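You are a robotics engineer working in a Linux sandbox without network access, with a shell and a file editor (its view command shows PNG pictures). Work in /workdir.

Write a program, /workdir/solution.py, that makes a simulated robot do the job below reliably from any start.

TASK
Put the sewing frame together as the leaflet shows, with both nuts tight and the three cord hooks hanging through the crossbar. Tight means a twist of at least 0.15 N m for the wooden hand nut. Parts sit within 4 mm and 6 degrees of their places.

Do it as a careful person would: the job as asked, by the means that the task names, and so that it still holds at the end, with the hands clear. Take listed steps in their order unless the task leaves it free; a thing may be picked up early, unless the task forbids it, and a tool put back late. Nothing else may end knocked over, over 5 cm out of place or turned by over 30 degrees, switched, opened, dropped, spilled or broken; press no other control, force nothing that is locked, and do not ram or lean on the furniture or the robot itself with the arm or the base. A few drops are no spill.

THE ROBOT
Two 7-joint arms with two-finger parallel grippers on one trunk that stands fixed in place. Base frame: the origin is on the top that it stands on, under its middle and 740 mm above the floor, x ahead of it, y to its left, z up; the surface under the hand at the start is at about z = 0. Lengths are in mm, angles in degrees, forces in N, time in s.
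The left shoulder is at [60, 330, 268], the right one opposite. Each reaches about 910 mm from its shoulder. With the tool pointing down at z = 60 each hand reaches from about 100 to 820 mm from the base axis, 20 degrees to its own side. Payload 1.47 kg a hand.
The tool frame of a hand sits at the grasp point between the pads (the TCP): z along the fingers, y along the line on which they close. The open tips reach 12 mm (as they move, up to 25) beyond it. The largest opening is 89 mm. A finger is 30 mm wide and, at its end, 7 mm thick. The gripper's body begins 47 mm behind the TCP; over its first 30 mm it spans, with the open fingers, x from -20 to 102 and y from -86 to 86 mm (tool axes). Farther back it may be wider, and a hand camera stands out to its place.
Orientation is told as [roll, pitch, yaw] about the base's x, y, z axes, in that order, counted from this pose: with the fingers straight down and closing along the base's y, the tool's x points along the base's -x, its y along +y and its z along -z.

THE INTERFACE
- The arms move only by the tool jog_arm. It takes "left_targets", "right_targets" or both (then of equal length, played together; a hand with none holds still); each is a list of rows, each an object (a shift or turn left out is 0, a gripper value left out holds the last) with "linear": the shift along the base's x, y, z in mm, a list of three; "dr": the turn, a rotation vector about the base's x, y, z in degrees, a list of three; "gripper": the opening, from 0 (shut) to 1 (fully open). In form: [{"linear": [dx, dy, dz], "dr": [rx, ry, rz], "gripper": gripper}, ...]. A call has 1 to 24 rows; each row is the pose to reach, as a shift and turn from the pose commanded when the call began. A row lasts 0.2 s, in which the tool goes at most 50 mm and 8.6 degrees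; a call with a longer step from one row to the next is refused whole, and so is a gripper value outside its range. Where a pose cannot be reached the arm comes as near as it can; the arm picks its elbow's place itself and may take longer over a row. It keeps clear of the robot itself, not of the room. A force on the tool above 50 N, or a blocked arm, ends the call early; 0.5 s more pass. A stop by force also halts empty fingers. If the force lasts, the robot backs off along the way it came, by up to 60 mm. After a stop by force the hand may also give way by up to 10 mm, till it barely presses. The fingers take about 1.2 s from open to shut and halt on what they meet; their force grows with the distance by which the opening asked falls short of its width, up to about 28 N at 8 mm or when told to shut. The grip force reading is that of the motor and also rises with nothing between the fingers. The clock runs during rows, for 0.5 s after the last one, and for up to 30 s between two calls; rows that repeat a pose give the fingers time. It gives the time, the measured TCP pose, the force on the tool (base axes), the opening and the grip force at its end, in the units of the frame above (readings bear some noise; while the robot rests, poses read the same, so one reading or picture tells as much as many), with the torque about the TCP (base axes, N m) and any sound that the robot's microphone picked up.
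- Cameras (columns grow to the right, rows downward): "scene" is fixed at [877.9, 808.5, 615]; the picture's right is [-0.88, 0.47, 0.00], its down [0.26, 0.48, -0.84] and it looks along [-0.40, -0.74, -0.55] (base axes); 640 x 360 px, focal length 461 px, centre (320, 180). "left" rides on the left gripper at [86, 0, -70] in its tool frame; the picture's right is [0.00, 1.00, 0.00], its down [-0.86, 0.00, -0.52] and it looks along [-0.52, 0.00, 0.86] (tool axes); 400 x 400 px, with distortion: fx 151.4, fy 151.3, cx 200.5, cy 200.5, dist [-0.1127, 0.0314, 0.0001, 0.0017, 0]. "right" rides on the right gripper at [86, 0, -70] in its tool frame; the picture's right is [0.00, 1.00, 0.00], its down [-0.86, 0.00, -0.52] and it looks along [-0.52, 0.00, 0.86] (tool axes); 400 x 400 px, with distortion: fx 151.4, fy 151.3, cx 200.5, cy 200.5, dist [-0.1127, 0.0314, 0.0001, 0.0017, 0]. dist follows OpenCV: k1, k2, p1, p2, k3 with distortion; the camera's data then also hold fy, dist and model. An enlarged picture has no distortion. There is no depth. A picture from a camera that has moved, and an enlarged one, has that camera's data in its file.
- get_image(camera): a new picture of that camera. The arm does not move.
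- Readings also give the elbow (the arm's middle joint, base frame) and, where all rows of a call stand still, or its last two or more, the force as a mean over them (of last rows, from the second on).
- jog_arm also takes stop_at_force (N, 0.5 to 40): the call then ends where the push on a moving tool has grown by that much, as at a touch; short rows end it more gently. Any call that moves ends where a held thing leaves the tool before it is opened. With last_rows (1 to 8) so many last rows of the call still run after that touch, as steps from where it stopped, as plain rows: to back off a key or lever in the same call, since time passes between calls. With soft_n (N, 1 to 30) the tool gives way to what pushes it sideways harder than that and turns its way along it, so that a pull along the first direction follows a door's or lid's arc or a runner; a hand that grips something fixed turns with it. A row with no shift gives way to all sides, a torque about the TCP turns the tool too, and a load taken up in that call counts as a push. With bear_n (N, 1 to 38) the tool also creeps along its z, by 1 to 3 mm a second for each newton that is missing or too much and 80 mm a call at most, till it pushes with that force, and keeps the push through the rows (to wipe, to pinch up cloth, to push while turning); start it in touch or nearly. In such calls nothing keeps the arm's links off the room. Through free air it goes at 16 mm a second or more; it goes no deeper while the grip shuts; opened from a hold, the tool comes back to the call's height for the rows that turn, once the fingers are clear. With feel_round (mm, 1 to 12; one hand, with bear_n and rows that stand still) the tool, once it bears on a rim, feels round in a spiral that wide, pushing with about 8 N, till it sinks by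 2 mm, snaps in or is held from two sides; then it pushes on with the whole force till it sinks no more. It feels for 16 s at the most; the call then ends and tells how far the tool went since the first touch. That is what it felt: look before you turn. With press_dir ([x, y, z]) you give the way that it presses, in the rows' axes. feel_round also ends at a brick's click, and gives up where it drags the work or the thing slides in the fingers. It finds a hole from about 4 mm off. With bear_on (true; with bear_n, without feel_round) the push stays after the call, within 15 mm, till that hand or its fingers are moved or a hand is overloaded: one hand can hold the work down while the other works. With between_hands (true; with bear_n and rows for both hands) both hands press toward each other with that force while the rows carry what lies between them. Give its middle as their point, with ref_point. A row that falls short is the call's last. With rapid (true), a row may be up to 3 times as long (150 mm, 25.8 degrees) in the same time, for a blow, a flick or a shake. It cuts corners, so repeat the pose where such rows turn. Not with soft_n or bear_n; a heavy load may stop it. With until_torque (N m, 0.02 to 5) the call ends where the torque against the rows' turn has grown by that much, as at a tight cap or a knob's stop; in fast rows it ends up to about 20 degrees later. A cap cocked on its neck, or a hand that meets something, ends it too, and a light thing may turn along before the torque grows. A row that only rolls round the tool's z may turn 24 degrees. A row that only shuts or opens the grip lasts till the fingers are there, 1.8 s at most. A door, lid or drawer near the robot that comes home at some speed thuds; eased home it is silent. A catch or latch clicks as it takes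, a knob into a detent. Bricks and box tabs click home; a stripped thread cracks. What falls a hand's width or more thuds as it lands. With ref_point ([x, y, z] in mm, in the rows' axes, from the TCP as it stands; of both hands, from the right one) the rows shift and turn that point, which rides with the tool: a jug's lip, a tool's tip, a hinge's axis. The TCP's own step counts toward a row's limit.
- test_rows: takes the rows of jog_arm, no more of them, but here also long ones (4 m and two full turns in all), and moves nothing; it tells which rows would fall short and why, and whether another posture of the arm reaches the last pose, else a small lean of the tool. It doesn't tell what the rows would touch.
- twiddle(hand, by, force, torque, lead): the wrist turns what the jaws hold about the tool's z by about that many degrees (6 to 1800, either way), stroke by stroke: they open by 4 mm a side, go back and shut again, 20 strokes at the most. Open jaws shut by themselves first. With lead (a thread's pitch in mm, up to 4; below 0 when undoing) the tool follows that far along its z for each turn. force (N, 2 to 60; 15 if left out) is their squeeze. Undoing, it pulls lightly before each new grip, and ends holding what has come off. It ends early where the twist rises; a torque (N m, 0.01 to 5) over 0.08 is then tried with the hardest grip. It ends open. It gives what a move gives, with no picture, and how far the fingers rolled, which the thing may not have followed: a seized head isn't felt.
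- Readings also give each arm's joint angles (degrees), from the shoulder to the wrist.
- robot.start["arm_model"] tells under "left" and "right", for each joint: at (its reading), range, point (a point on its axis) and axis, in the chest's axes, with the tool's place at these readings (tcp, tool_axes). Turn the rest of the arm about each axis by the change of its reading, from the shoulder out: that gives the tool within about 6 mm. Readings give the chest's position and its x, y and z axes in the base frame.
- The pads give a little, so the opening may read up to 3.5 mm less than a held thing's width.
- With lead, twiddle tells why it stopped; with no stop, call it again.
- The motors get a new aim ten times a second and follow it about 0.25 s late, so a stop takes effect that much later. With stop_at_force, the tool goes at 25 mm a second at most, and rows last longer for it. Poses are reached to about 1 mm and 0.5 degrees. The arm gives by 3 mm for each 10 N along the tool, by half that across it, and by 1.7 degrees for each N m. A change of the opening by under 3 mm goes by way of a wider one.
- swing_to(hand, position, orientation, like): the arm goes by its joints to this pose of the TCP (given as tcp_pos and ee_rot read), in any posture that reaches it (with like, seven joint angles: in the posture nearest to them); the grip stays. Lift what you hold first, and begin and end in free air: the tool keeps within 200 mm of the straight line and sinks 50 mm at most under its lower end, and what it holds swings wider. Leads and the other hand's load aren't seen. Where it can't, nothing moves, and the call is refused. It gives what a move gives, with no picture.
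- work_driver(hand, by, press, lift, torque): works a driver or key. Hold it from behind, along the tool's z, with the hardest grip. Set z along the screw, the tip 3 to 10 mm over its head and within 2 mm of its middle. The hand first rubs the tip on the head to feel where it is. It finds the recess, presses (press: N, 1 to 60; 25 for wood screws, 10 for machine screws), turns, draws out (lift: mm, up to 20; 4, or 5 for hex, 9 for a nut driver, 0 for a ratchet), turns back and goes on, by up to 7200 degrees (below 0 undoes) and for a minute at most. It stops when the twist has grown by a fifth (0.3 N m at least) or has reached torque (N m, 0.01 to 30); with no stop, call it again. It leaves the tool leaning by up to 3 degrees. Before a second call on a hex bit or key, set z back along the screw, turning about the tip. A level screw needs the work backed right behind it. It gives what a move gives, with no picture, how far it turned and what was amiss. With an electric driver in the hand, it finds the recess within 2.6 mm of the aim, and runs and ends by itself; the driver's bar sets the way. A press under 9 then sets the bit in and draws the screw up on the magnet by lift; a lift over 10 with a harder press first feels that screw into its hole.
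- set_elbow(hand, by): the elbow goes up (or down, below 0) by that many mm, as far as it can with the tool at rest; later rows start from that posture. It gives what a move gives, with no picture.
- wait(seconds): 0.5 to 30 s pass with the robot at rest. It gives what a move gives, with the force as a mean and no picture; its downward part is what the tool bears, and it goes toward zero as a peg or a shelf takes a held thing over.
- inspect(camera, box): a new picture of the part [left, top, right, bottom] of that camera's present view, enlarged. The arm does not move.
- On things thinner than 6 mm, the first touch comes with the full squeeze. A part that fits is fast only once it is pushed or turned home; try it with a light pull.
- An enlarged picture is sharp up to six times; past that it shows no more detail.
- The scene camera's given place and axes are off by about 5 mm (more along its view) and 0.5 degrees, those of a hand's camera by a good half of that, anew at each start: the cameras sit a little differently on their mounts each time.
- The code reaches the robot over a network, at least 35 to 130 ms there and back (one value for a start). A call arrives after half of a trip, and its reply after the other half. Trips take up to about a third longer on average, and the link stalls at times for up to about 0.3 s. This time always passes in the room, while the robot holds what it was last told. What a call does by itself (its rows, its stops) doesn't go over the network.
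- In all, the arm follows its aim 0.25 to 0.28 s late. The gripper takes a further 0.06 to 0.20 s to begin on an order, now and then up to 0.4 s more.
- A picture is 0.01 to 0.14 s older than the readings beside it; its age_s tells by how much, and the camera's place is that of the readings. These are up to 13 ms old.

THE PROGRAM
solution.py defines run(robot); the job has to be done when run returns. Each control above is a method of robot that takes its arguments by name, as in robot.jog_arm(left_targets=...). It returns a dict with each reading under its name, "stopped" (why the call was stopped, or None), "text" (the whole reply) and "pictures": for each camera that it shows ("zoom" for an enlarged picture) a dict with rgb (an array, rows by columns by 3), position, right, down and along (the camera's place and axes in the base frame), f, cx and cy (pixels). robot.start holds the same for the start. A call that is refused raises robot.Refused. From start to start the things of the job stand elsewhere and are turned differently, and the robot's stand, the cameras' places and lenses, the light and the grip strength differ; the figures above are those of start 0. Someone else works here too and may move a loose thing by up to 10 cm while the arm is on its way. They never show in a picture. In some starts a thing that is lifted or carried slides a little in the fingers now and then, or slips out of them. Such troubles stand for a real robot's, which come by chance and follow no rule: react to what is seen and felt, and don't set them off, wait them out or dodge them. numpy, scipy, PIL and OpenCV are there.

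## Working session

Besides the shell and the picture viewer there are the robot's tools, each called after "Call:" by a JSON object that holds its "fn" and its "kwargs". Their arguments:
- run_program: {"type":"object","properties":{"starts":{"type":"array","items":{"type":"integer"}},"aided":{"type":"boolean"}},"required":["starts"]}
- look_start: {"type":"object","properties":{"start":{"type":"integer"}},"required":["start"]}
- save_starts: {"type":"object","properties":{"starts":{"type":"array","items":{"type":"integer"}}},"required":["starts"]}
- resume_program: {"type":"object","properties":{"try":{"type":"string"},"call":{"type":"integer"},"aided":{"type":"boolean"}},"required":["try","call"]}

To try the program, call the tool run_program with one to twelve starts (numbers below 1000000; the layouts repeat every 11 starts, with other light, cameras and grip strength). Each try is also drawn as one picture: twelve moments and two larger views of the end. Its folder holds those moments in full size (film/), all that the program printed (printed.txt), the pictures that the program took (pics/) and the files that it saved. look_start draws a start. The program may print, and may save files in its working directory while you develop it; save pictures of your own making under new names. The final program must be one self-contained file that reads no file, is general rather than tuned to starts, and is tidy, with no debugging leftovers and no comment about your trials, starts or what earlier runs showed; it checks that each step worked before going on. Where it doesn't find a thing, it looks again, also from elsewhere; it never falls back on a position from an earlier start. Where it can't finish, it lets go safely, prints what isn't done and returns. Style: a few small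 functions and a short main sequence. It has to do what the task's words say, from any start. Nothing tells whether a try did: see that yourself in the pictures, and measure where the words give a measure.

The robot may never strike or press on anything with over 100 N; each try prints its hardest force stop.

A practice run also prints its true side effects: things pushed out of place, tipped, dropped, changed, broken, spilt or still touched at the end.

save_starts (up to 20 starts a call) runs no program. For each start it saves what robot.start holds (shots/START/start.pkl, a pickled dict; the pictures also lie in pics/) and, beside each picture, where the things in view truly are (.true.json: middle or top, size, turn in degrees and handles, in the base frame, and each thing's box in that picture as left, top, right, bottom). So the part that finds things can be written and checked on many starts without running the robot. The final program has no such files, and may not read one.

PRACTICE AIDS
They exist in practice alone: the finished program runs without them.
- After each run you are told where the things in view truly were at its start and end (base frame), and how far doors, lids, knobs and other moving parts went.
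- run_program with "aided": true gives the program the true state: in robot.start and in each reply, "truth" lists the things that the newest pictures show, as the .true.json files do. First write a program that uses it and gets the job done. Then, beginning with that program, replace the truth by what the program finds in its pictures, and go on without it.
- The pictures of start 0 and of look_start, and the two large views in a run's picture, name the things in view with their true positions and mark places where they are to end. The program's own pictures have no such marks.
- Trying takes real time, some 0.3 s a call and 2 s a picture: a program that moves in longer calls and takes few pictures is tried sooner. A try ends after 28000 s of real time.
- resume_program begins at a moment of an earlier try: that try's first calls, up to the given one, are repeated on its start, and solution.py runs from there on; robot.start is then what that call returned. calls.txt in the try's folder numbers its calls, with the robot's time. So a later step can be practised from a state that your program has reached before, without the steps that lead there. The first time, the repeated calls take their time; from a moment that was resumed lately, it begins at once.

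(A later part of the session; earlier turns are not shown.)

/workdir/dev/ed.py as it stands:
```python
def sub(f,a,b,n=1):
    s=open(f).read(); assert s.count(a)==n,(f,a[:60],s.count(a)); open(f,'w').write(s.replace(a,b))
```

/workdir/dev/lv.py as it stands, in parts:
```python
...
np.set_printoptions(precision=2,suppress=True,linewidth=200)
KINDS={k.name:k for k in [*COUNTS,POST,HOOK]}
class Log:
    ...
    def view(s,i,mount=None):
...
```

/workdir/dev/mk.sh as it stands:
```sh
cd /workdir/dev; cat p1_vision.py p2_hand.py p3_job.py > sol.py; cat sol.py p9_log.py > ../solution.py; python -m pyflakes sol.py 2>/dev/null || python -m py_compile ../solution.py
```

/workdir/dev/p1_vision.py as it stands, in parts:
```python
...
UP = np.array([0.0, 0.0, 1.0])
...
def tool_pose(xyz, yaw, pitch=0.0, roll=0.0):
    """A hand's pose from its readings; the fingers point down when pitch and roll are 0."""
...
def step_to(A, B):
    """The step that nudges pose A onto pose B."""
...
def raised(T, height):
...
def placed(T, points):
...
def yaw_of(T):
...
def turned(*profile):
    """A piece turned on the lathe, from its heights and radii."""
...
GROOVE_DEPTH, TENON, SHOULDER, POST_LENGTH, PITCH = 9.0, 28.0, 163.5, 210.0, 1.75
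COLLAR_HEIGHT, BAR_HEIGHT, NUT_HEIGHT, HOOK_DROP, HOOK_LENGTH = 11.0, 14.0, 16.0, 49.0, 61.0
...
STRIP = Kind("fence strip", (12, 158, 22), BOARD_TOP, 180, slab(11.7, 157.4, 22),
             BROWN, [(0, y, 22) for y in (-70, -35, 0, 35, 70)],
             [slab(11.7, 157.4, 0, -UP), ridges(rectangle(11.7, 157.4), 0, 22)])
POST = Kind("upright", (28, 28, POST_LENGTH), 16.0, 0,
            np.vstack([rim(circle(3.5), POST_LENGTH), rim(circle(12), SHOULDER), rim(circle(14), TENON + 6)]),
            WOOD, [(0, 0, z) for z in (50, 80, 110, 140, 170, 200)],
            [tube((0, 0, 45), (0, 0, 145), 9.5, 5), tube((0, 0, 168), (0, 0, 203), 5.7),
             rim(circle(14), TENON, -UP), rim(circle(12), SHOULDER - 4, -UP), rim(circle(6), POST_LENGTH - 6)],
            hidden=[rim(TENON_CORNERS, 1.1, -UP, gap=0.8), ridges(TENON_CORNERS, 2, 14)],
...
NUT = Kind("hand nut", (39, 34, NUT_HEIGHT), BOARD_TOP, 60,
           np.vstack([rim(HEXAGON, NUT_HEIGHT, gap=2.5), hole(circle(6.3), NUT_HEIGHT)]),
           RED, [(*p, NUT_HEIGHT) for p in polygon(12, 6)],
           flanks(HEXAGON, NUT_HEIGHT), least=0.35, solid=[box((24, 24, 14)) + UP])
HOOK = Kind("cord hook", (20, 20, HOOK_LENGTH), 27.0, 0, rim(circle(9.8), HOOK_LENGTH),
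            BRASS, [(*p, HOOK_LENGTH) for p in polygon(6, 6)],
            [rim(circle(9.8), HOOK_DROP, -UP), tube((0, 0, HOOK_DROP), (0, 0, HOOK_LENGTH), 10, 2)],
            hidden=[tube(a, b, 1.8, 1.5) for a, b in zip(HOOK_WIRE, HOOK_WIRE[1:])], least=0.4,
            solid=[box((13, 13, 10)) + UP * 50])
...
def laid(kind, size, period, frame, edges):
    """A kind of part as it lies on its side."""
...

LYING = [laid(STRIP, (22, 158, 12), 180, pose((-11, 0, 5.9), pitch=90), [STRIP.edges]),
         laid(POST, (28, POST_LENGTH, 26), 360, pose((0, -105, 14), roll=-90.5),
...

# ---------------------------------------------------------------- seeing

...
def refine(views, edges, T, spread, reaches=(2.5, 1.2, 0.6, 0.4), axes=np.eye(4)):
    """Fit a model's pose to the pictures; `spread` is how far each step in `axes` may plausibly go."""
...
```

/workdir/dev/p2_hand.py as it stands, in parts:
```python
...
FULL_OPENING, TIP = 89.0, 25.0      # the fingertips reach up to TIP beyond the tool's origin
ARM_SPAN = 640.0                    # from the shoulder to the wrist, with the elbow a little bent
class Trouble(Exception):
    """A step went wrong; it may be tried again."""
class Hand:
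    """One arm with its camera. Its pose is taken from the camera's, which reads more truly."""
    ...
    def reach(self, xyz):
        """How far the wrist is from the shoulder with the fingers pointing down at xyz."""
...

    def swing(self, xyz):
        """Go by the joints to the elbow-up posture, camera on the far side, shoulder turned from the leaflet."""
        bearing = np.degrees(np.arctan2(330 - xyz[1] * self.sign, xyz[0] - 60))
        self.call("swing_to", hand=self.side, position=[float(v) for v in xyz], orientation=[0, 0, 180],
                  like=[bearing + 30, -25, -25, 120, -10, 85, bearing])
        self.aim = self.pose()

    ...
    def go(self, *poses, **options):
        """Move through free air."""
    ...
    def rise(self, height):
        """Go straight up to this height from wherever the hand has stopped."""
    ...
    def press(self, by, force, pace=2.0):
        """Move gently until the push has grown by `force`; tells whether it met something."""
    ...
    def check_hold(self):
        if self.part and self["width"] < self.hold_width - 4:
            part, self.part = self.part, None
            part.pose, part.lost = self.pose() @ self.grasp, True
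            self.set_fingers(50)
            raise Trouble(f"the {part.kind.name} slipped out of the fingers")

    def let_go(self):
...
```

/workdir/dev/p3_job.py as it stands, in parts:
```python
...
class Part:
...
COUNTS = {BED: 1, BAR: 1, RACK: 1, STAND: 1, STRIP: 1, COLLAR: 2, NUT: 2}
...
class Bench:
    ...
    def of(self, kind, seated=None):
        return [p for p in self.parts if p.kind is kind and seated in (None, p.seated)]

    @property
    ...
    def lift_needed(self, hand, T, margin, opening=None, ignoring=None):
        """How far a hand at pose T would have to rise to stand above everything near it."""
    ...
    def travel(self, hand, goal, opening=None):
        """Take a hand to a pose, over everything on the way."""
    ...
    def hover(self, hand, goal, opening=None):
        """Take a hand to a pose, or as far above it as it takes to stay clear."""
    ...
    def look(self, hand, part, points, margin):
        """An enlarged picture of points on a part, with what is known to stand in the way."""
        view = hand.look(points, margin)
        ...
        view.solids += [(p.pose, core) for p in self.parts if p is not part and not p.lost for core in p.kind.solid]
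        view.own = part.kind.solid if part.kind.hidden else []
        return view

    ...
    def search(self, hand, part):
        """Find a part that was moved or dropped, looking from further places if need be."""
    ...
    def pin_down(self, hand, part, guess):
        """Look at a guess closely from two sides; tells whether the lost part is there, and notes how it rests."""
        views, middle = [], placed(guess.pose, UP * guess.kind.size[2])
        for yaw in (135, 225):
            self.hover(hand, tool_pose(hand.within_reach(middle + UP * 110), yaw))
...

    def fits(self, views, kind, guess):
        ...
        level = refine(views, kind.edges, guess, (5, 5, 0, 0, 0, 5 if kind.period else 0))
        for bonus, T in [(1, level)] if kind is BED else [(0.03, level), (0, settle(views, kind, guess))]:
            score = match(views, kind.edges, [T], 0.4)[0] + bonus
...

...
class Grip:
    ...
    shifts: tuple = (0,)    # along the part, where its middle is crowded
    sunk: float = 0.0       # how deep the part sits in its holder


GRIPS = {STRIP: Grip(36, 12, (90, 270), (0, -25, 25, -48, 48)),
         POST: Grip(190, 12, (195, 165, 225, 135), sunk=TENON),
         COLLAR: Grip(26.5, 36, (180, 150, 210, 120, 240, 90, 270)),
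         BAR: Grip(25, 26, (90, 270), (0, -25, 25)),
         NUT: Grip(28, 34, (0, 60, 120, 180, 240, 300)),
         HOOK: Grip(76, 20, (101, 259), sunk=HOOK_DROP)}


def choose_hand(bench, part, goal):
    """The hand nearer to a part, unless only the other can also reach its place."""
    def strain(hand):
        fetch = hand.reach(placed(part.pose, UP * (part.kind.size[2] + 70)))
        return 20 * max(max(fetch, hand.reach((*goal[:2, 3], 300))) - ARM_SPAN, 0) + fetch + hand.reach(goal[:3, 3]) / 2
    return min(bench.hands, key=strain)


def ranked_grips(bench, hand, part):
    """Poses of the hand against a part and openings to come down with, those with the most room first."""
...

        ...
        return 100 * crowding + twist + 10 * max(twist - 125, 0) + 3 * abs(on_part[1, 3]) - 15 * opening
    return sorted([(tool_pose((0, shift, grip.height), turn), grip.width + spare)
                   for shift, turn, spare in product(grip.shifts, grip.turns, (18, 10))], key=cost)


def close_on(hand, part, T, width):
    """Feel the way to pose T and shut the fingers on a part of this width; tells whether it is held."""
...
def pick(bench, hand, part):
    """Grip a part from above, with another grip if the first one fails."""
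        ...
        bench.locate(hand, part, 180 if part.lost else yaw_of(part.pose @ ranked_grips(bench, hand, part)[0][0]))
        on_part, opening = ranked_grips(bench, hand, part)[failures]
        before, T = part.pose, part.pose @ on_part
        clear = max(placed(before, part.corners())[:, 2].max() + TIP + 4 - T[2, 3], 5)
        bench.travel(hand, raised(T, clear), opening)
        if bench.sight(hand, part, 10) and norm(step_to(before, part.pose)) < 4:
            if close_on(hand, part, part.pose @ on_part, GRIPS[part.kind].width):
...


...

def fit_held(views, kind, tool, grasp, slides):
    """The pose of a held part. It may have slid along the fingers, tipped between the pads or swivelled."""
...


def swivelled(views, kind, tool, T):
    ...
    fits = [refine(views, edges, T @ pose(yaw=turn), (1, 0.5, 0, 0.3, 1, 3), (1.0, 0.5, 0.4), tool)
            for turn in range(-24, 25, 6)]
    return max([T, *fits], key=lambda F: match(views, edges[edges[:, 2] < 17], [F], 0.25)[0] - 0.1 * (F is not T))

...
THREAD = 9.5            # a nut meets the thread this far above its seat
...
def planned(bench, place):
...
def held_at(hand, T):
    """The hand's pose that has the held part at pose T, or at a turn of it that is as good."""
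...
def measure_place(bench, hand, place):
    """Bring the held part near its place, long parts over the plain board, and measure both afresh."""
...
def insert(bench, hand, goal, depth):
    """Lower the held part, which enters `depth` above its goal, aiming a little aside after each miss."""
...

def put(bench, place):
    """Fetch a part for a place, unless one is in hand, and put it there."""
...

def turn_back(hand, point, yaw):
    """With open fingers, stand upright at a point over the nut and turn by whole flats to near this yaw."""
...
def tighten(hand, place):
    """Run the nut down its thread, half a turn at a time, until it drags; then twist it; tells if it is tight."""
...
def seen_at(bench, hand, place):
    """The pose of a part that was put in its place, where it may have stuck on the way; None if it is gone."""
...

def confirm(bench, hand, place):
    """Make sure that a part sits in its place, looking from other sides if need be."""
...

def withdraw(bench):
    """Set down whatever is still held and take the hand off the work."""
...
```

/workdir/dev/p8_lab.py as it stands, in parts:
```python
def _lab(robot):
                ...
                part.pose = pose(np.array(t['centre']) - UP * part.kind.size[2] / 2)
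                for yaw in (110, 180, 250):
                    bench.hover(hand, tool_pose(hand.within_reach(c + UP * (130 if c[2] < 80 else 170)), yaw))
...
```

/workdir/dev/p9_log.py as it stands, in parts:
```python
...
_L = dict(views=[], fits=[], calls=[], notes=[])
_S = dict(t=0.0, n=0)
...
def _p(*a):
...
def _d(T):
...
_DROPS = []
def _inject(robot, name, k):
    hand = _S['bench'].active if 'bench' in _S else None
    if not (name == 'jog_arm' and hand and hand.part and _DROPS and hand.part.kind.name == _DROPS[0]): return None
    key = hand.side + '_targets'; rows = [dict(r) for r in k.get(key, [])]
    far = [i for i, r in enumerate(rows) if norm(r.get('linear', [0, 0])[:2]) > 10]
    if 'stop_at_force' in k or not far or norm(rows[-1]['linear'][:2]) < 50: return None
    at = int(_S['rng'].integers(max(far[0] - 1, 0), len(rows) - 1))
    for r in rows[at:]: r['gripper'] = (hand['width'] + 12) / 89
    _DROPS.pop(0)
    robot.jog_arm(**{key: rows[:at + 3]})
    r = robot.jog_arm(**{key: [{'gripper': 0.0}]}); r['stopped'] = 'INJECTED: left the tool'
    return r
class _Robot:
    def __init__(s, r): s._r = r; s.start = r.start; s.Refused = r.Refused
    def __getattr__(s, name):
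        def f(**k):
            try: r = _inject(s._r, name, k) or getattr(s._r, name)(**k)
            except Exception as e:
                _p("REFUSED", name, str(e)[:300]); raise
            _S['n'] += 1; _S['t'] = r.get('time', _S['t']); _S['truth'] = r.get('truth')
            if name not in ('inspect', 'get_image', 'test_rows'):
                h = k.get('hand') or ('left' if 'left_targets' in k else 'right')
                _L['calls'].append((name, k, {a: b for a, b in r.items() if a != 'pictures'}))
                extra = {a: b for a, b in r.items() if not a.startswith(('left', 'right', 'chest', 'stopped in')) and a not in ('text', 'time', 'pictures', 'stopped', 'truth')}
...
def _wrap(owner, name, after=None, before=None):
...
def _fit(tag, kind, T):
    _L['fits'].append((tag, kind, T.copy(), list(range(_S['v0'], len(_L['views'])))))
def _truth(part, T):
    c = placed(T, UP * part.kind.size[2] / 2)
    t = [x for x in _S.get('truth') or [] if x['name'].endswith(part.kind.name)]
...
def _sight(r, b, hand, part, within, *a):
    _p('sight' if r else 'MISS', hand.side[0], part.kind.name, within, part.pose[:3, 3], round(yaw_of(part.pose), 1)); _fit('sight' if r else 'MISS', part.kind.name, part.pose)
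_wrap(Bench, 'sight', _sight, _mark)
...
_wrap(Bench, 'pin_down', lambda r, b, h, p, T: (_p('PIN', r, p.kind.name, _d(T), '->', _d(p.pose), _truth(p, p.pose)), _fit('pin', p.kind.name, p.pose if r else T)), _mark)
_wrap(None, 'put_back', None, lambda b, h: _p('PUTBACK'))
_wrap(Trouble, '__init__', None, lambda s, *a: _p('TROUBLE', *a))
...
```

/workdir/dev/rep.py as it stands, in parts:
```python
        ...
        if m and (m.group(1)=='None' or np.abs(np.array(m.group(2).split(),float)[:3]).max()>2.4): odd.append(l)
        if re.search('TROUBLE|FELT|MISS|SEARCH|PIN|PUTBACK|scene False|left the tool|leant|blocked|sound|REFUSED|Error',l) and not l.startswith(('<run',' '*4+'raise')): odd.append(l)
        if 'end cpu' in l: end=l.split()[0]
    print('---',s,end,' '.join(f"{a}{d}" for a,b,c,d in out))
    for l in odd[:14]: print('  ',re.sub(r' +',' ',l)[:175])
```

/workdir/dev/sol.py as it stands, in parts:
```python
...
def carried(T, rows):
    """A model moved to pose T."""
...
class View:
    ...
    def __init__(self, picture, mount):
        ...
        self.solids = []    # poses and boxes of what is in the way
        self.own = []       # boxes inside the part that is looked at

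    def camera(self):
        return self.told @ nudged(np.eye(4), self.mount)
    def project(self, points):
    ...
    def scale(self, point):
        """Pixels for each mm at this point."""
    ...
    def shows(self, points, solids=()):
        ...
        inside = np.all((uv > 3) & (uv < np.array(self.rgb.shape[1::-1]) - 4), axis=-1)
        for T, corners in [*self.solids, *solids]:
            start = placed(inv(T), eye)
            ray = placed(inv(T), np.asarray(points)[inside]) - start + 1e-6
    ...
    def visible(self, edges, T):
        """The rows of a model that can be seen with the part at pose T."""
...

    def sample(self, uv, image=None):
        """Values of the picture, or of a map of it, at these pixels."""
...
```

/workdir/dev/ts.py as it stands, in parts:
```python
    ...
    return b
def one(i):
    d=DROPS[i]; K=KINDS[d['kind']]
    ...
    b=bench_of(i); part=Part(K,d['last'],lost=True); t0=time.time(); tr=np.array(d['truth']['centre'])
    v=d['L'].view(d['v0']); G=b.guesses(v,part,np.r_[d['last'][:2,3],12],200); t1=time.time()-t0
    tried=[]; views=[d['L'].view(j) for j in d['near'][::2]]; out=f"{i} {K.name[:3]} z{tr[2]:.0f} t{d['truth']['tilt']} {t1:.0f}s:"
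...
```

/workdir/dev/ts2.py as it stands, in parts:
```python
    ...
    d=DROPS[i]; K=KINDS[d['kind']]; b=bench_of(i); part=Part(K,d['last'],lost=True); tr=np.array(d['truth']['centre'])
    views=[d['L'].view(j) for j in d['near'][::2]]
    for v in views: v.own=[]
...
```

View /workdir/v/a.png

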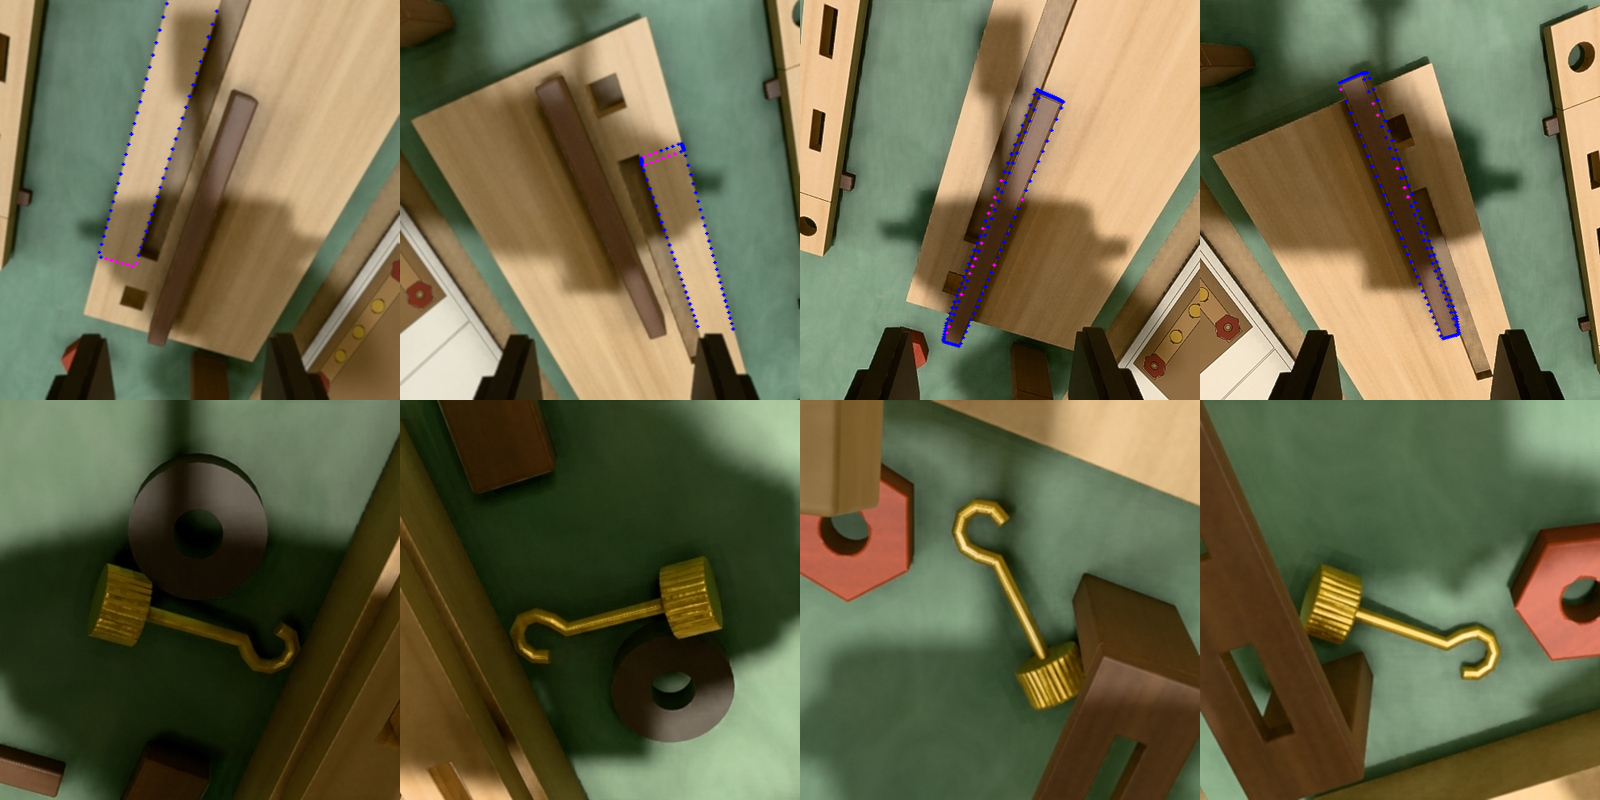

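```bash
cd /workdir/dev; export OMP_NUM_THREADS=1; python - <<'E'
from ed import sub
sub('p1_vision.py','''        self.own = []       # boxes inside the part that is looked at
''','''        self.own = []       # boxes inside the part that is looked at
        self.blots = np.zeros(self.rgb.shape[:2], np.uint8)
''')
sub('p1_vision.py','''        for T, corners in [*self.solids, *solids]:
''','''        inside[inside] = self.blots[tuple(uv[inside].round().astype(int).T[::-1])] == 0
        for T, corners in [*self.solids, *solids]:
''')
sub('p1_vision.py','''    def sample(self, uv, image=None):''','''    def blot(self, edges, T):
        """Leave the edges of a known part out of account."""
        rows = carried(T, self.visible(edges, T))
        ends = np.stack([self.project(rows[:, :3] + reach * rows[:, 3:6]) for reach in (-3, 3)], axis=1)
        cv2.polylines(self.blots, ends.round().astype(np.int32), False, 1, int(3 * self.scale(T[:3, 3])) + 2)

    def sample(self, uv, image=None):''')
sub('p3_job.py','''        view.own = part.kind.solid if part.kind.hidden else []
''','''        view.own = part.kind.solid if part.kind.hidden and not part.lost else []
        for other in self.parts:
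            if part.lost and not other.lost:
                view.blot(other.kind.edges, other.pose)
''')
sub('ts.py',"""    v=d['L'].view(d['v0']); G""","""    v=blotted(b,d['L'].view(d['v0'])); G""")
sub('ts.py',"""views=[d['L'].view(j) for j in d['near'][::2]]""","""views=[blotted(b,d['L'].view(j)) for j in d['near'][::2]]""")
sub('ts.py',"""def one(i):""","""def blotted(b,v):
    v.own=[]
    for p in b.parts: v.blot(p.kind.edges,p.pose)
    return v
def one(i):""")
sub('ts2.py',"""views=[d['L'].view(j) for j in d['near'][::2]]""","""views=[blotted(b,d['L'].view(j)) for j in d['near'][::2]]""")
E
sh mk.sh; cp sol.py ../solution.py; time timeout 570 python ts.py "[*range(0,24),*range(26,70,3),*range(70,75),*range(77,82),88,89,90,102]"
```

```text
0 cro z19 t0 6s: [0.96S e0.2 a3] 15s | 1 cro z55 t0 6s: [0.83S~ e0.5 a3] 11s | 2 cro z19 t0 5s: [0.95S e0.6 a4] 14s | 3 cro z28 t4 5s: [0.93S~ e0.8 a1] 15s | 4 cro z64 t4 5s: [0.88S~ e1.2 a4] 9s | 5 cro z55 t0 4s: [0.86S e1.0 a2] 10s | 6 cro z28 t179 5s: [0.96S e1.1 a4] 14s | 7 cro z25 t3 5s: [0.93S~ e1.0 a1] 13s | 8 cro z180 t9 4s: x179 4s | 9 cro z55 t180 4s: 4s | 10 cro z55 t0 5s: [0.85S e0.6 a0] 12s | 11 cro z55 t0 4s: [0.82S e0.6 a2] 9s | 12 fen z59 t0 6s: [0.75S e0.6 a0] 10s | 13 fen z18 t90 4s: [0.80L~ e5.4 a1 o0.63] 12s | 14 fen z23 t0 6s: [0.87S e0.8 a0] 13s | 15 fen z59 t0 5s: [0.71S e0.4 a0] 11s | 16 fen z59 t0 5s: [0.73S e0.3 a0] 12s | 17 fen z59 t0 6s: [0.76S e1.2 a0 o0.54] 11s | 18 fen z59 t0 6s: [0.73S e0.7 a0 o0.71] 13s | 19 fen z18 t90 5s: [0.82L e1.1 a0] 13s | 20 fen z18 t90 7s: [0.83L e1.2 a6] 14s | 21 fen z18 t90 6s: [0.83L e0.9 a1] 14s | 22 fen z23 t0 6s: [0.83S e0.6 a0] 14s | 23 fen z54 t90 6s: [0.81L~ e1.0 a1] 11s | 26 col z18 t180 1s: [0.86S e0.6 a1] 2s | 29 col z18 t0 1s: [0.91S e0.9 a0] 2s | 32 col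 z54 t0 0s: 1s | 35 col z18 t0 1s: [0.92S e1.0 a0] 3s | 38 col z30 t54 1s: [none] 1s | 41 col z18 t0 1s: [0.92S e0.8 a0] 2s | 44 col z18 t0 1s: [0.88S~ e1.2 a1] 3s | 47 han z20 t0 1s: [0.92S e1.2 a0] 3s | 50 han z56 t180 1s: [0.75S e1.1 a2] 2s | 53 han z20 t180 1s: x89 1s | 56 han z66 t38 1s: 1s | 59 han z20 t0 1s: [0.93S e0.8 a1] 3s | 62 han z27 t152 1s: [0.87S~ e1.1 a0] 2s | 65 han z29 t90 1s: 1s | 68 han z29 t90 1s: 1s | 70 upr z61 t91 13s: [0.52L~ e4.3 a2] 28s | 71 upr z121 t0 12s: [0.61S e1.2 a0] 22s | 72 upr z44 t105 13s: [0.62L~ e1.0 a0] 26s | 73 upr z58 t88 13s: [0.62L~ e1.1 a0] 27s | 74 upr z58 t88 13s: [0.63L~ e1.4 a0] 26s | 77 upr z59 t89 13s: [0.62L~ e1.1 a0] 27s | 78 upr z121 t0 13s: [0.55S e2.0 a0] 22s | 79 upr z61 t91 13s: [0.61L e0.9 a0] 27s | 80 upr z14 t92 13s: [0.57L~ e3.3 a1] 26s | 81 upr z59 t89 12s: [0.61L~ e0.4 a0] 26s | 88 cor z19 t81 16s: [0.85L e0.8 a0 o0.75] 25s | 89 cor z57 t0 18s: [0.89S~ e2.0 a1] 23s | 90 cor z19 t81 19s: [0.85L e0.8 a0 o0.77] 27s | 102 cor z19 t81 17s: [0.83L e1.3 a0 o0.74] 25s
real	5m34.215s
user	10m29.162s
sys	0m26.039s
```

```bash
cd /workdir/dev; export OMP_NUM_THREADS=1; sed -i 's/    for v in views: ims.append(draw(v,F\[0\]\[1\].edges,F\[0\]\[2\]) if F else v.picture\[.rgb.\])/    for v in views: im=v.picture["rgb"].copy(); im[v.blots>0]=im[v.blots>0]*.6+100*np.array([0,1,1]); ims.append(draw(v,F[0][1].edges,F[0][2],im) if F else im)/' ts2.py; python ts2.py "[13,18,70,32]"
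```

```text
13 [490.  64.  18.] [(True, array([ 1., -0., -0.])), (True, array([  0.,  -0., -12.])), (False, array([ 5., -1., -7.])), (True, array([ -1., -10., -12.])), (True, array([ 2., 20., -0.])), (True, array([  1.,  21., -12.]))]
    0.81 True [489.1  63.7   5.7] rpy[ -1.   -4.9 176. ]
    0.79 True [490.2  63.4  11.7] rpy[ -0.3  -3.9 176.2]
    0.77 True [490.1  63.4  11.7] rpy[ -0.2  -4.3 176.2]
    0.77 True [490.9  63.5  12. ] rpy[  0.    0.  176.3]
18 [444. 128.  59.] [(False, array([ 0., -1.,  0.]))]
    0.73 False [443.8 127.4  48. ] rpy[0.  0.  1.3]
    0.72 False [443.7 127.3  47.8] rpy[-0.4  6.5  1.2]
70 [380. 211.  61.] [(True, array([-0.,  0.,  0.])), (True, array([ -1., -18.,   0.])), (True, array([-1., 20.,  0.])), (True, array([-92.,  78., -48.])), (True, array([-86.,  81., -36.])), (True, array([-70., -38.,   0.]))]
    0.5 True [379.6 211.1  48. ] rpy[ 0.   0.  -1.2]
    0.5 True [379.  211.9  43.9] rpy[ 1.6 -0.3 -1.5]
32 [450.  78.  54.] [(False, array([ 0.,  1., -0.]))]
    0.9 False [450.1  78.9  48. ] rpy[0. 0. 0.]
    0.86 False [450.1  79.   48.1] rpy[ 0.1 -0.1  6.3]
```

View /workdir/v/a.png

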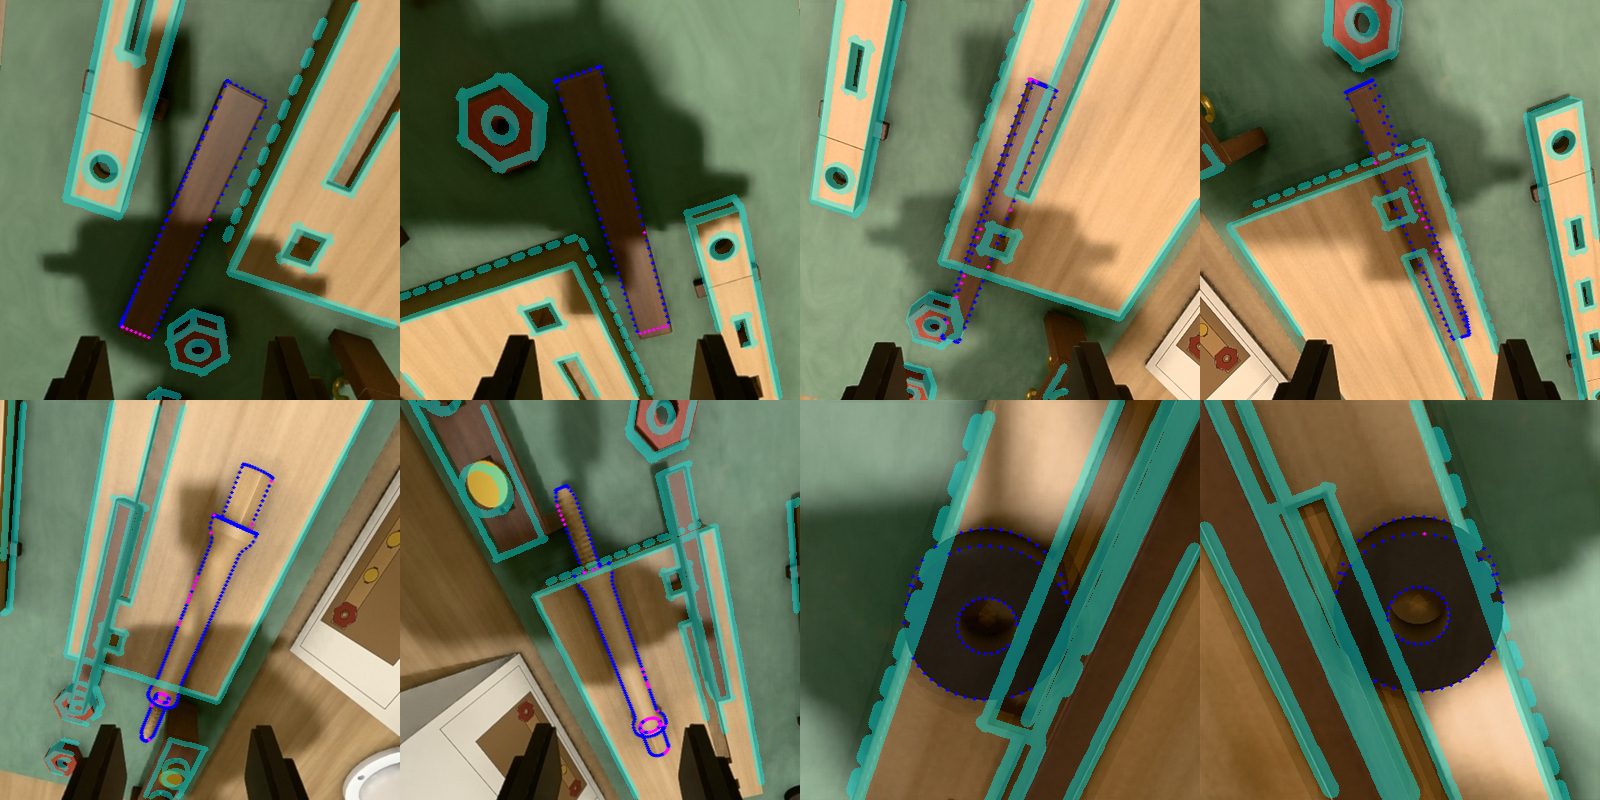

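```bash
cd /workdir/dev; export OMP_NUM_THREADS=1; python - <<'E'
from ed import sub
sub('p3_job.py','for yaw in (135, 225):','for yaw in (110, 180, 250):')
sub('p3_job.py','closely from two sides','closely from three sides')
sub('p3_job.py','[(0.03, level)','[(0.04, level)')
sub('p3_job.py','if part.lost and not other.lost:','if part.lost and not other.lost and max(part.kind.size) > 100:')
sub('ts.py',"d['near'][::2]","d['near']")
sub('ts.py',"def blotted(b,v):","def blotted(b,v,K):")
sub('ts.py',"    for p in b.parts: v.blot","    for p in b.parts*(max(K.size)>100): v.blot")
sub('ts.py',"d['L'].view(d['v0']))","d['L'].view(d['v0']),K)")
sub('ts.py',"d['L'].view(j))","d['L'].view(j),K)")
E
sh mk.sh; cp sol.py ../solution.py; time timeout 575 python ts.py "[3,4,7,*range(12,24),32,44,62,*range(70,75),*range(77,82),85,88,89,90,91,98,102]"
```

```text
3 cro z28 t4 6s: [0.93S~ e0.9 a0] 18s | 4 cro z64 t4 6s: [0.87S~ e0.9 a1] 13s | 7 cro z25 t3 6s: [0.93S~ e1.1 a0] 18s | 12 fen z59 t0 6s: [0.79S e0.6 a0] 14s | 13 fen z18 t90 5s: [0.82L e1.0 a4] 15s | 14 fen z23 t0 6s: [0.91S e0.9 a0] 17s | 15 fen z59 t0 6s: [0.76S e0.5 a0] 14s | 16 fen z59 t0 6s: [0.77S e0.3 a0] 13s | 17 fen z59 t0 6s: [0.81S e1.2 a0] 14s | 18 fen z59 t0 6s: [0.79S e1.0 a0] 14s | 19 fen z18 t90 5s: [0.87L e1.1 a0] 14s | 20 fen z18 t90 6s: [0.88L e1.1 a6] 15s | 21 fen z18 t90 5s: [0.88L e1.0 a1 o0.57] 15s | 22 fen z23 t0 6s: [0.87S e0.7 a0] 16s | 23 fen z54 t90 5s: [0.75L~ e1.3 a0 o0.55] 13s | 32 col z54 t0 1s: [0.90S e1.1 a0] 3s | 44 col z18 t0 1s: [0.90S e1.0 a0] 3s | 62 han z27 t152 1s: [0.87S~ e1.1 a0] 2s | 70 upr z61 t91 12s: [0.55L e0.9 a1] 26s | 71 upr z121 t0 12s: [0.62S e1.2 a0] 24s | 72 upr z44 t105 12s: [0.61L~ e1.0 a0] 26s | 73 upr z58 t88 12s: [0.59L~ e1.2 a0] 26s | 74 upr z58 t88 13s: [0.56L~ e1.3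 a0] 26s | 77 upr z59 t89 12s: [0.59L~ e0.8 a0] 26s | 78 upr z121 t0 12s: [0.58S e2.0 a0] 23s | 79 upr z61 t91 12s: [0.58L e0.8 a0] 26s | 80 upr z14 t92 12s: [0.58L e2.1 a1] 26s | 81 upr z59 t89 12s: [0.59L~ e0.5 a0] 27s | 85 cor z14 t97 18s: x203 [0.75L~ e1.4 a0] 24s | 88 cor z19 t81 17s: [0.87L e0.8 a0 o0.76] 27s | 89 cor z57 t0 18s: [0.86S e1.2 a1] 24s | 90 cor z19 t81 19s: [0.87L e0.7 a0 o0.77] 28s | 91 cor z19 t82 18s: [0.83L e1.5 a1 o0.73] 29s | 98 cor z19 t81 18s: [0.84L e0.4 a0 o0.75] 26s | 102 cor z19 t81 17s: [0.85L e1.1 a0 o0.74] 26s
real	5m44.963s
user	10m40.808s
sys	0m27.446s
```

```bash
cd /workdir/dev; export OMP_NUM_THREADS=1; python - <<'E'
from ed import sub
s=open('p1_vision.py').read()
a=s.index('LYING = [laid(STRIP'); b=s.index('# ---------------------------------------------------------------- seeing')
s=s[:a]+'''LYING_STRIP = laid(STRIP, (22, 158, 12), 180, pose((-11, 0, 5.9), pitch=90), [STRIP.edges])
LYING_POST = laid(POST, (28, POST_LENGTH, 26), 360, pose((0, -105, 14), roll=-90.5),
                  [turned((0, 9), (TENON, 9)), turned((SHOULDER, 5.7), (204, 5.7), (POST_LENGTH, 3.5)),
                   turned((TENON, 14), (34, 14), (41, 9.5), (151, 9.5), (158, 12), (SHOULDER, 12))])
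LYING_HOOKS = [laid(HOOK, (20, HOOK_LENGTH, 22), 360, pose((0, -30, 2), roll=-81) @ pose(yaw=turn),
                    [HOOK.edges, *HOOK.hidden]) for turn in (90, -90)]
LYING = [LYING_STRIP, LYING_POST, *LYING_HOOKS]


'''+s[b:]
open('p1_vision.py','w').write(s)
sub('p2_hand.py','self["width"] < self.hold_width - 4:','self["width"] < max(self.hold_width - 4, self.hold_width / 2):')
sub('p2_hand.py','''    def swing(self, xyz):''','''    def slanted(self, xyz, yaw):
        """A pose with the fingers pointing half down and half toward the other hand."""
        return pose(xyz, roll=-45 * self.sign) @ tool_pose((0, 0, 0), yaw)

    def swing(self, xyz):''')
sub('p3_job.py','''        return [p for p in self.parts if p.kind is kind and seated in (None, p.seated)]
''','''        return [p for p in self.parts if kind in (p.kind, p.kind.stands) and seated in (None, p.seated)]

    def other(self, hand):
        return self.hands[hand is self.hands[0]]
''')
sub('p3_job.py','''    sunk: float = 0.0       # how deep the part sits in its holder
''','''    sunk: float = 0.0       # how deep the part sits in its holder
    lean: float = 0.0

    def pose(self, shift, turn):
        """The hand's pose in the part's frame."""
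        return pose((0, shift, 0), roll=self.lean) @ tool_pose(UP * self.height, turn)
''')
sub('p3_job.py','''         HOOK: Grip(76, 20, (101, 259), sunk=HOOK_DROP)}
''','''         HOOK: Grip(76, 20, (101, 259), sunk=HOOK_DROP),
         LYING_STRIP: Grip(27, 22, (90, 270), (-60, 60)),
         LYING_POST: Grip(27, 19, (90, 270), (-10, -35, 10)),
         **{kind: Grip(28, 4.5, (90, 270), (1.7,), lean=9) for kind in LYING_HOOKS}}
MEETING = (450, 0, 380)     # where one hand passes a part to the other
''')
sub('p3_job.py','''    def strain(hand):
        fetch = hand.reach(placed(part.pose, UP * (part.kind.size[2] + 70)))
        return 20 * max(max(fetch, hand.reach((*goal[:2, 3], 300))) - ARM_SPAN, 0) + fetch + hand.reach(goal[:3, 3]) / 2
''','''    def strain(hand):
        placer = bench.other(hand) if part.kind.stands else hand
        here, there = hand.reach(placed(part.pose, UP * (part.kind.size[2] + 70))), placer.reach((*goal[:2, 3], 300))
        return 20 * max(here - ARM_SPAN, there - ARM_SPAN, 0) + here + placer.reach(goal[:3, 3]) / 2
''')
sub('p3_job.py','''    return sorted([(tool_pose((0, shift, grip.height), turn), grip.width + spare)
''','''    return sorted([(grip.pose(shift, turn), grip.width + spare)
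''')
sub('p3_job.py','''        on_part, opening = ranked_grips(bench, hand, part)[failures]
        before, T = part.pose, part.pose @ on_part
        clear = max(placed(before, part.corners())[:, 2].max() + TIP + 4 - T[2, 3], 5)
        bench.travel(hand, raised(T, clear), opening)
''','''        on_part, opening = ranked_grips(bench, hand, part)[failures % 4]
        before, T = part.pose, part.pose @ on_part
        clear = max(placed(before, part.corners())[:, 2].max() + TIP - T[2, 3], bench.lift_needed(hand, T, 3, opening, part))
        bench.travel(hand, raised(T, clear + 4), opening)
''')
sub('p3_job.py','''def fit_held(views, kind, tool, grasp, slides):''','''def plan_meeting(giver, taker):
    """The giver's yaw, the standing frame of its lying part in that part's own, and the taker's grip on it."""
    kind, plans = giver.part.kind, []
    grip = GRIPS[kind.stands]
    for yaw, spin, shift, turn in product((90, 180, 270), range(0, 360, kind.period), grip.shifts[:3], grip.turns):
        frame, on_part = pose(yaw=spin) @ kind.frame, grip.pose(shift, turn)
        off = step_to(taker.slanted(MEETING, 180), giver.slanted(MEETING, yaw) @ giver.grasp @ frame @ on_part)
        plans.append((norm(off[3:]) - abs(off[0]) / 10, (yaw, frame, on_part)))
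    return min(plans, key=lambda plan: plan[0])[1]


def hand_over(bench, giver):
    """Stand up a part that was picked up on its side: the other hand takes it, in the air, by its top."""
    part, taker = giver.part, bench.other(giver)
    yaw, frame, on_part = plan_meeting(giver, taker)
    width, back = GRIPS[part.kind.stands].width, pose(-UP * 70)
    bench.travel(giver, tool_pose(MEETING, yaw))
    giver.go(giver.slanted(MEETING, yaw))
    try:
        taker.go(giver.pose() @ giver.grasp @ frame @ on_part @ back, opening=max(30, width + 12))
        corners = placed(giver.pose() @ giver.grasp, part.corners())
        views = [bench.look(hand, part, corners, 20) for hand in (taker, giver)]
        part.pose = refine(views, part.kind.edges, part.pose, (2, 2, 2, 1.5, 1.5, 1.5)) @ frame
        taker.go(part.pose @ on_part @ back)
        if not close_on(taker, part, part.pose @ on_part, width):
            raise Trouble(f"the {part.kind.name} could not be taken over")
        part.kind, bench.active = part.kind.stands, taker
        giver.let_go()
    finally:
        for hand in (bench.other(bench.active), bench.active):
            hand.go(hand.aim @ back, tool_pose((420, 330 * hand.sign, 450), 180))


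def fit_held(views, kind, tool, grasp, slides):''')
sub('p3_job.py','for turn in range(-24, 25, 6)]','for turn in range(-42, 46, 6)]')
s=open('p3_job.py').read()
a=s.index('def put(bench, place):'); b=s.index('def turn_back(')
s=s[:a]+'''def fetch(bench, place):
    """Pick up a part for a place, a dropped one before any other."""
    goal = planned(bench, place)
    part = min(bench.of(place.kind, seated=False), key=lambda p: (p.home is None, norm(p.pose[:2, 3] - goal[:2, 3])))
    if part.lost:
        bench.search(choose_hand(bench, part, goal), part)
    pick(bench, choose_hand(bench, part, goal), part)


def put(bench, place):
    """Fetch a part for a place, unless one is in hand, and put it there."""
    if not bench.active.part:
        fetch(bench, place)
    if bench.active.part.kind.stands:
        hand_over(bench, bench.active)
    hand, part = bench.active, bench.active.part
    place.seat, short = measure_place(bench, hand, place), THREAD * (place.kind is NUT)
    try:
        if not insert(bench, hand, raised(place.seat, short), place.depth - short):
            raise Trouble(f"the {place.kind.name} does not go into its place")
        hand.let_go()
    finally:
        if not hand.part:       # a part that slips out here may well fall into its place
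            place.part, part.pose, part.seated, part.lost = part, raised(place.seat, short), True, False


def put_back(bench, hand):
    """Set the held part down where it was picked up."""
    part, sunk = hand.part, GRIPS[hand.part.kind].sunk
    if not (sunk and insert(bench, hand, part.home, sunk)):
        bench.travel(hand, held_at(hand, raised(part.home, sunk + 25)))
        hand.press(-UP * 90, 5)
    hand.let_go()
    part.pose = part.home
    hand.shift(UP * 55)


'''+s[b:]
a=s.index('def confirm(bench, hand, place):'); b=s.index('def withdraw(bench):')
s=s[:a]+'''def is_home(bench, hand, place):
    """Whether a part sits right down in its place, seen from other sides if need be. Only a nut may stand higher."""
    part = place.part
    hand.shift(UP * 55)
    for yaw in (None, 215, 145):
        if yaw:
            bench.hover(hand, tool_pose(placed(place.seat, (30, 0, part.kind.size[2] + 70)), yaw))
        T = seen_at(bench, hand, place)
        if T is not None and T[2, 3] - place.seat[2, 3] < 2.5:
            part.pose = place.seat
            return True
    part.pose, part.lost = (place.seat, True) if T is None else (T, False)
    if part.lost or part.kind is not NUT:
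        part.seated, place.part = False, None
        raise Trouble(f"the {part.kind.name} does not sit in its place")
    return False


def assemble(bench, place):
    """One step of the leaflet, from where an earlier attempt has left it."""
    if not place.part:
        put(bench, place)
    elif place.kind is NUT:
        is_home(bench, bench.active, place)
        on_part, opening = ranked_grips(bench, bench.active, place.part)[0]
        bench.travel(bench.active, place.part.pose @ on_part, opening)
    tight = place.kind is not NUT or tighten(bench.active, place)
    place.done = is_home(bench, bench.active, place) and tight
    if not place.done:
        raise Trouble("the hand nut does not draw tight")


def carry_out(bench, place):
    """Do a step, trying again after a mishap, and every other time with a fresh grip where that is safe."""
    for attempt in range(7):
        hand = bench.active
        try:
            if attempt:
                hand.rise(hand.aim[2, 3] + 30)
            if hand.part and attempt % 2 == 0 and not GRIPS[hand.part.kind].sunk:
                put_back(bench, hand)
            return assemble(bench, place)
        except Trouble as trouble:
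            print(f"Trying again: {trouble}.")
    raise Trouble(f"the {place.kind.name} could not be put in its place")


'''+s[b:]
open('p3_job.py','w').write(s)
# ---- logging
s=open('p9_log.py').read()
import re
s=re.sub(r"_wrap\(Bench, 'pin_down'.*\n", """_wrap(Bench, 'pin_down', lambda r, b, h, p, g: (_p('PIN', r, p.kind.name, 'L' * bool(g.kind.stands), _d(g.pose), '->', *(('L' * bool(p.kind.stands), _d(p.pose), _truth(p, p.pose)) if r else ())), _fit('pin', _key(p.kind if r else g.kind), p.pose if r else g.pose)), _mark)
def _co(r, h, p, T, w):
    if p.kind.stands or not r: _p('CLOSE', r, h.side, p.kind.name, 'w', h['width'], 'F', h['contact_force'], step_to(T, h.pose()))
def _co0(h, p, T, w):
    o = _S['bench'].other(h)
    if o.part is p:
        _S['truth'] = _S.get('ltruth'); G = o.pose() @ o.grasp
        F = min([G @ pose(yaw=k) @ p.kind.frame for k in range(0, 360, p.kind.period)], key=lambda F: norm(step_to(F, p.pose)))
        _p('MEET', o.side, round(yaw_of(o.pose())), 'refined by', step_to(F, p.pose), _truth(Part(p.kind.stands, p.pose), p.pose)); _S['v0'] = len(_L['views']) - 2; _fit('meet', p.kind.name, p.pose)
_wrap(None, 'close_on', _co, _co0)
""", s)
s=s.replace("def _truth(part, T):\n    c = placed(T, UP * part.kind.size[2] / 2)","def _key(k): return f'L{LYING.index(k)}' if k.stands else k.name\ndef _truth(part, T):\n    if part.kind.stands: return _truth(Part(part.kind.stands, T), T @ part.kind.frame)\n    c = placed(T, UP * part.kind.size[2] / 2)")
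s=s.replace("_fit('sight' if r else 'MISS', part.kind.name, part.pose)","_fit('sight' if r else 'MISS', _key(part.kind), part.pose)")
s=s.replace("_S['truth'] = r.get('truth')","_S['truth'] = _S['ltruth'] = r.get('truth')")
s=s.replace("if not (name == 'jog_arm' and hand and hand.part and _DROPS and hand.part.kind.name == _DROPS[0]): return None","if not (name == 'jog_arm' and hand and hand.part and _DROPS and hand.part.kind.name == _DROPS[0] and not hand.part.kind.stands and hand.pose()[2, 2] < -.99): return None")
open('p9_log.py','w').write(s)
sub('lv.py',"KINDS={k.name:k for k in [*COUNTS,POST,HOOK]}","KINDS={k.name:k for k in [*COUNTS,POST,HOOK]}; KINDS.update({f'L{i}':k for i,k in enumerate(LYING)})")
E
sed -i "s/TROUBLE|FELT|MISS|SEARCH|PIN|/TROUBLE|FELT|MISS|SEARCH|PIN|MEET|CLOSE|/; s/odd\[:14\]/odd[:int(__import__('os').environ.get('N',14))]/" rep.py
sh mk.sh; python - <<'E'
from lv import *
class H:
    slanted=Hand.slanted
for k in LYING:
  for gs in (1,-1):
    g=H(); g.sign=gs; t=H(); t.sign=-gs; g.part=Part(k,np.eye(4))
    for sh,tu in product(GRIPS[k].shifts[:2],GRIPS[k].turns):
        g.grasp=inv(GRIPS[k].pose(sh,tu)); yaw,fr,on=plan_meeting(g,t)
        print(k.name,gs,sh,tu,'->',yaw,step_to(t.slanted(MEETING,180),g.slanted(MEETING,yaw)@g.grasp@fr@on).round())
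E
```

```text
fence strip 1 -60 90 -> 180 [-85. -33.   3.  -0.   0.  -0.]
fence strip 1 -60 270 -> 180 [ 85. -33.   3.  -0.   0.   0.]
fence strip 1 60 90 -> 180 [ 85. -33.   3.  -0.   0.  -0.]
fence strip 1 60 270 -> 180 [-85. -33.   3.  -0.   0.   0.]
fence strip -1 -60 90 -> 180 [-85.  33.   3.   0.  -0.   0.]
fence strip -1 -60 270 -> 180 [85. 33.  3.  0. -0. -0.]
fence strip -1 60 90 -> 180 [85. 33.  3.  0. -0.  0.]
fence strip -1 60 270 -> 180 [-85.  33.   3.   0.  -0.  -0.]
upright 1 -10 90 -> 270 [  0. -78.  57.   0.  96. -95.]
upright 1 -10 270 -> 90 [  0. -78.  57.   0.  96. -95.]
upright 1 -35 90 -> 270 [  0. -95.  74.   0.  96. -95.]
upright 1 -35 270 -> 90 [  0. -95.  74.   0.  96. -95.]
upright -1 -10 90 -> 90 [ 0. 78. 57. -0. 11. 11.]
upright -1 -10 270 -> 270 [ 0. 78. 57. -0. 11. 11.]
upright -1 -35 90 -> 90 [ 0. 95. 74. -0. 11. 11.]
upright -1 -35 270 -> 270 [ 0. 95. 74. -0. 11. 11.]
cord hook 1 1.7 90 -> 270 [  0. -47.  17.  -0.   8.  -8.]
cord hook 1 1.7 270 -> 90 [  0. -47.  17.  -0.   8.  -8.]
cord hook -1 1.7 90 -> 90 [ 0. 47. 17.  0.  8.  8.]
cord hook -1 1.7 270 -> 270 [ 0. 47. 17.  0.  8.  8.]
cord hook 1 1.7 90 -> 270 [  0. -47.  17.  -0.  -8.   8.]
cord hook 1 1.7 270 -> 90 [  0. -47.  17.  -0.  -8.   8.]
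cord hook -1 1.7 90 -> 90 [ 0. 47. 17.  0. -8. -8.]
cord hook -1 1.7 270 -> 270 [ 0. 47. 17.  0. -8. -8.]
```

```bash
cd /workdir/dev; export OMP_NUM_THREADS=1; python - <<'E'
from ed import sub
sub('p3_job.py','POST: Grip(190, 12, (195, 165, 225, 135), sunk=TENON)','POST: Grip(190, 12, (195, 165, 225, 135, 15), sunk=TENON)')
s=open('p9_log.py').read()
a=s.index('def _inject('); b=s.index('class _Robot:')
s=s[:a]+'''def _inject(robot, name, k):
    """_DROPS: [kind name, rows to go while held, (mode)]"""
    hand = _S['bench'].active if 'bench' in _S else None
    if not (name == 'jog_arm' and hand and hand.part and _DROPS and hand.part.kind.name == _DROPS[0][0] and not hand.part.kind.stands and hand.pose()[2, 2] < -.99): return None
    key = hand.side + '_targets'; rows = [dict(r) for r in k.get(key, [])]
    if not rows or 'linear' not in rows[0]: return None
    mode = _DROPS[0][2]
    if mode == 'carry':
        far = [i for i, r in enumerate(rows) if norm(r.get('linear', [0, 0])[:2]) > 10]
        if 'stop_at_force' in k or not far or norm(rows[-1]['linear'][:2]) < 50: return None
        at = int(_S['rng'].integers(max(far[0] - 1, 0), len(rows) - 1))
    else:
        if mode == 'insert' and not _S.get('inserting'): return None
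        at = _DROPS[0][1]; _DROPS[0][1] -= len(rows)
        if at >= len(rows): return None
    _DROPS.pop(0); opening = (hand['width'] + 12) / 89
    if 'stop_at_force' in k: robot.jog_arm(**{key: [{'gripper': opening}]})
    else:
        for r in rows[at:]: r['gripper'] = opening
        robot.jog_arm(**{key: rows[:at + 3]})
    r = robot.jog_arm(**{key: [{'gripper': 0.0}]}); r['stopped'] = 'INJECTED: left the tool'
    return r
'''+s[b:]
s=s.replace("_wrap(None, 'put_back',","_wrap(None, 'insert', None, lambda *a: _S.update(inserting=True))\n_wrap(None, 'measure_place', None, lambda *a: _S.update(inserting=False))\n_wrap(None, 'fetch', None, lambda *a: _S.update(inserting=False))\n_wrap(None, 'put_back',")
open('p9_log.py','w').write(s)
E
cat > p8_a.py <<'E'

_steps = leaflet_steps
def leaflet_steps():
    _DROPS[:] = [['fence strip', 0, 'carry'], ['upright', 0, 'carry']]
    return _steps()[:3]
E
sh mk.sh; cat p8_a.py >> ../solution.py; python -m py_compile ../solution.py
```

```text
(no output)
```

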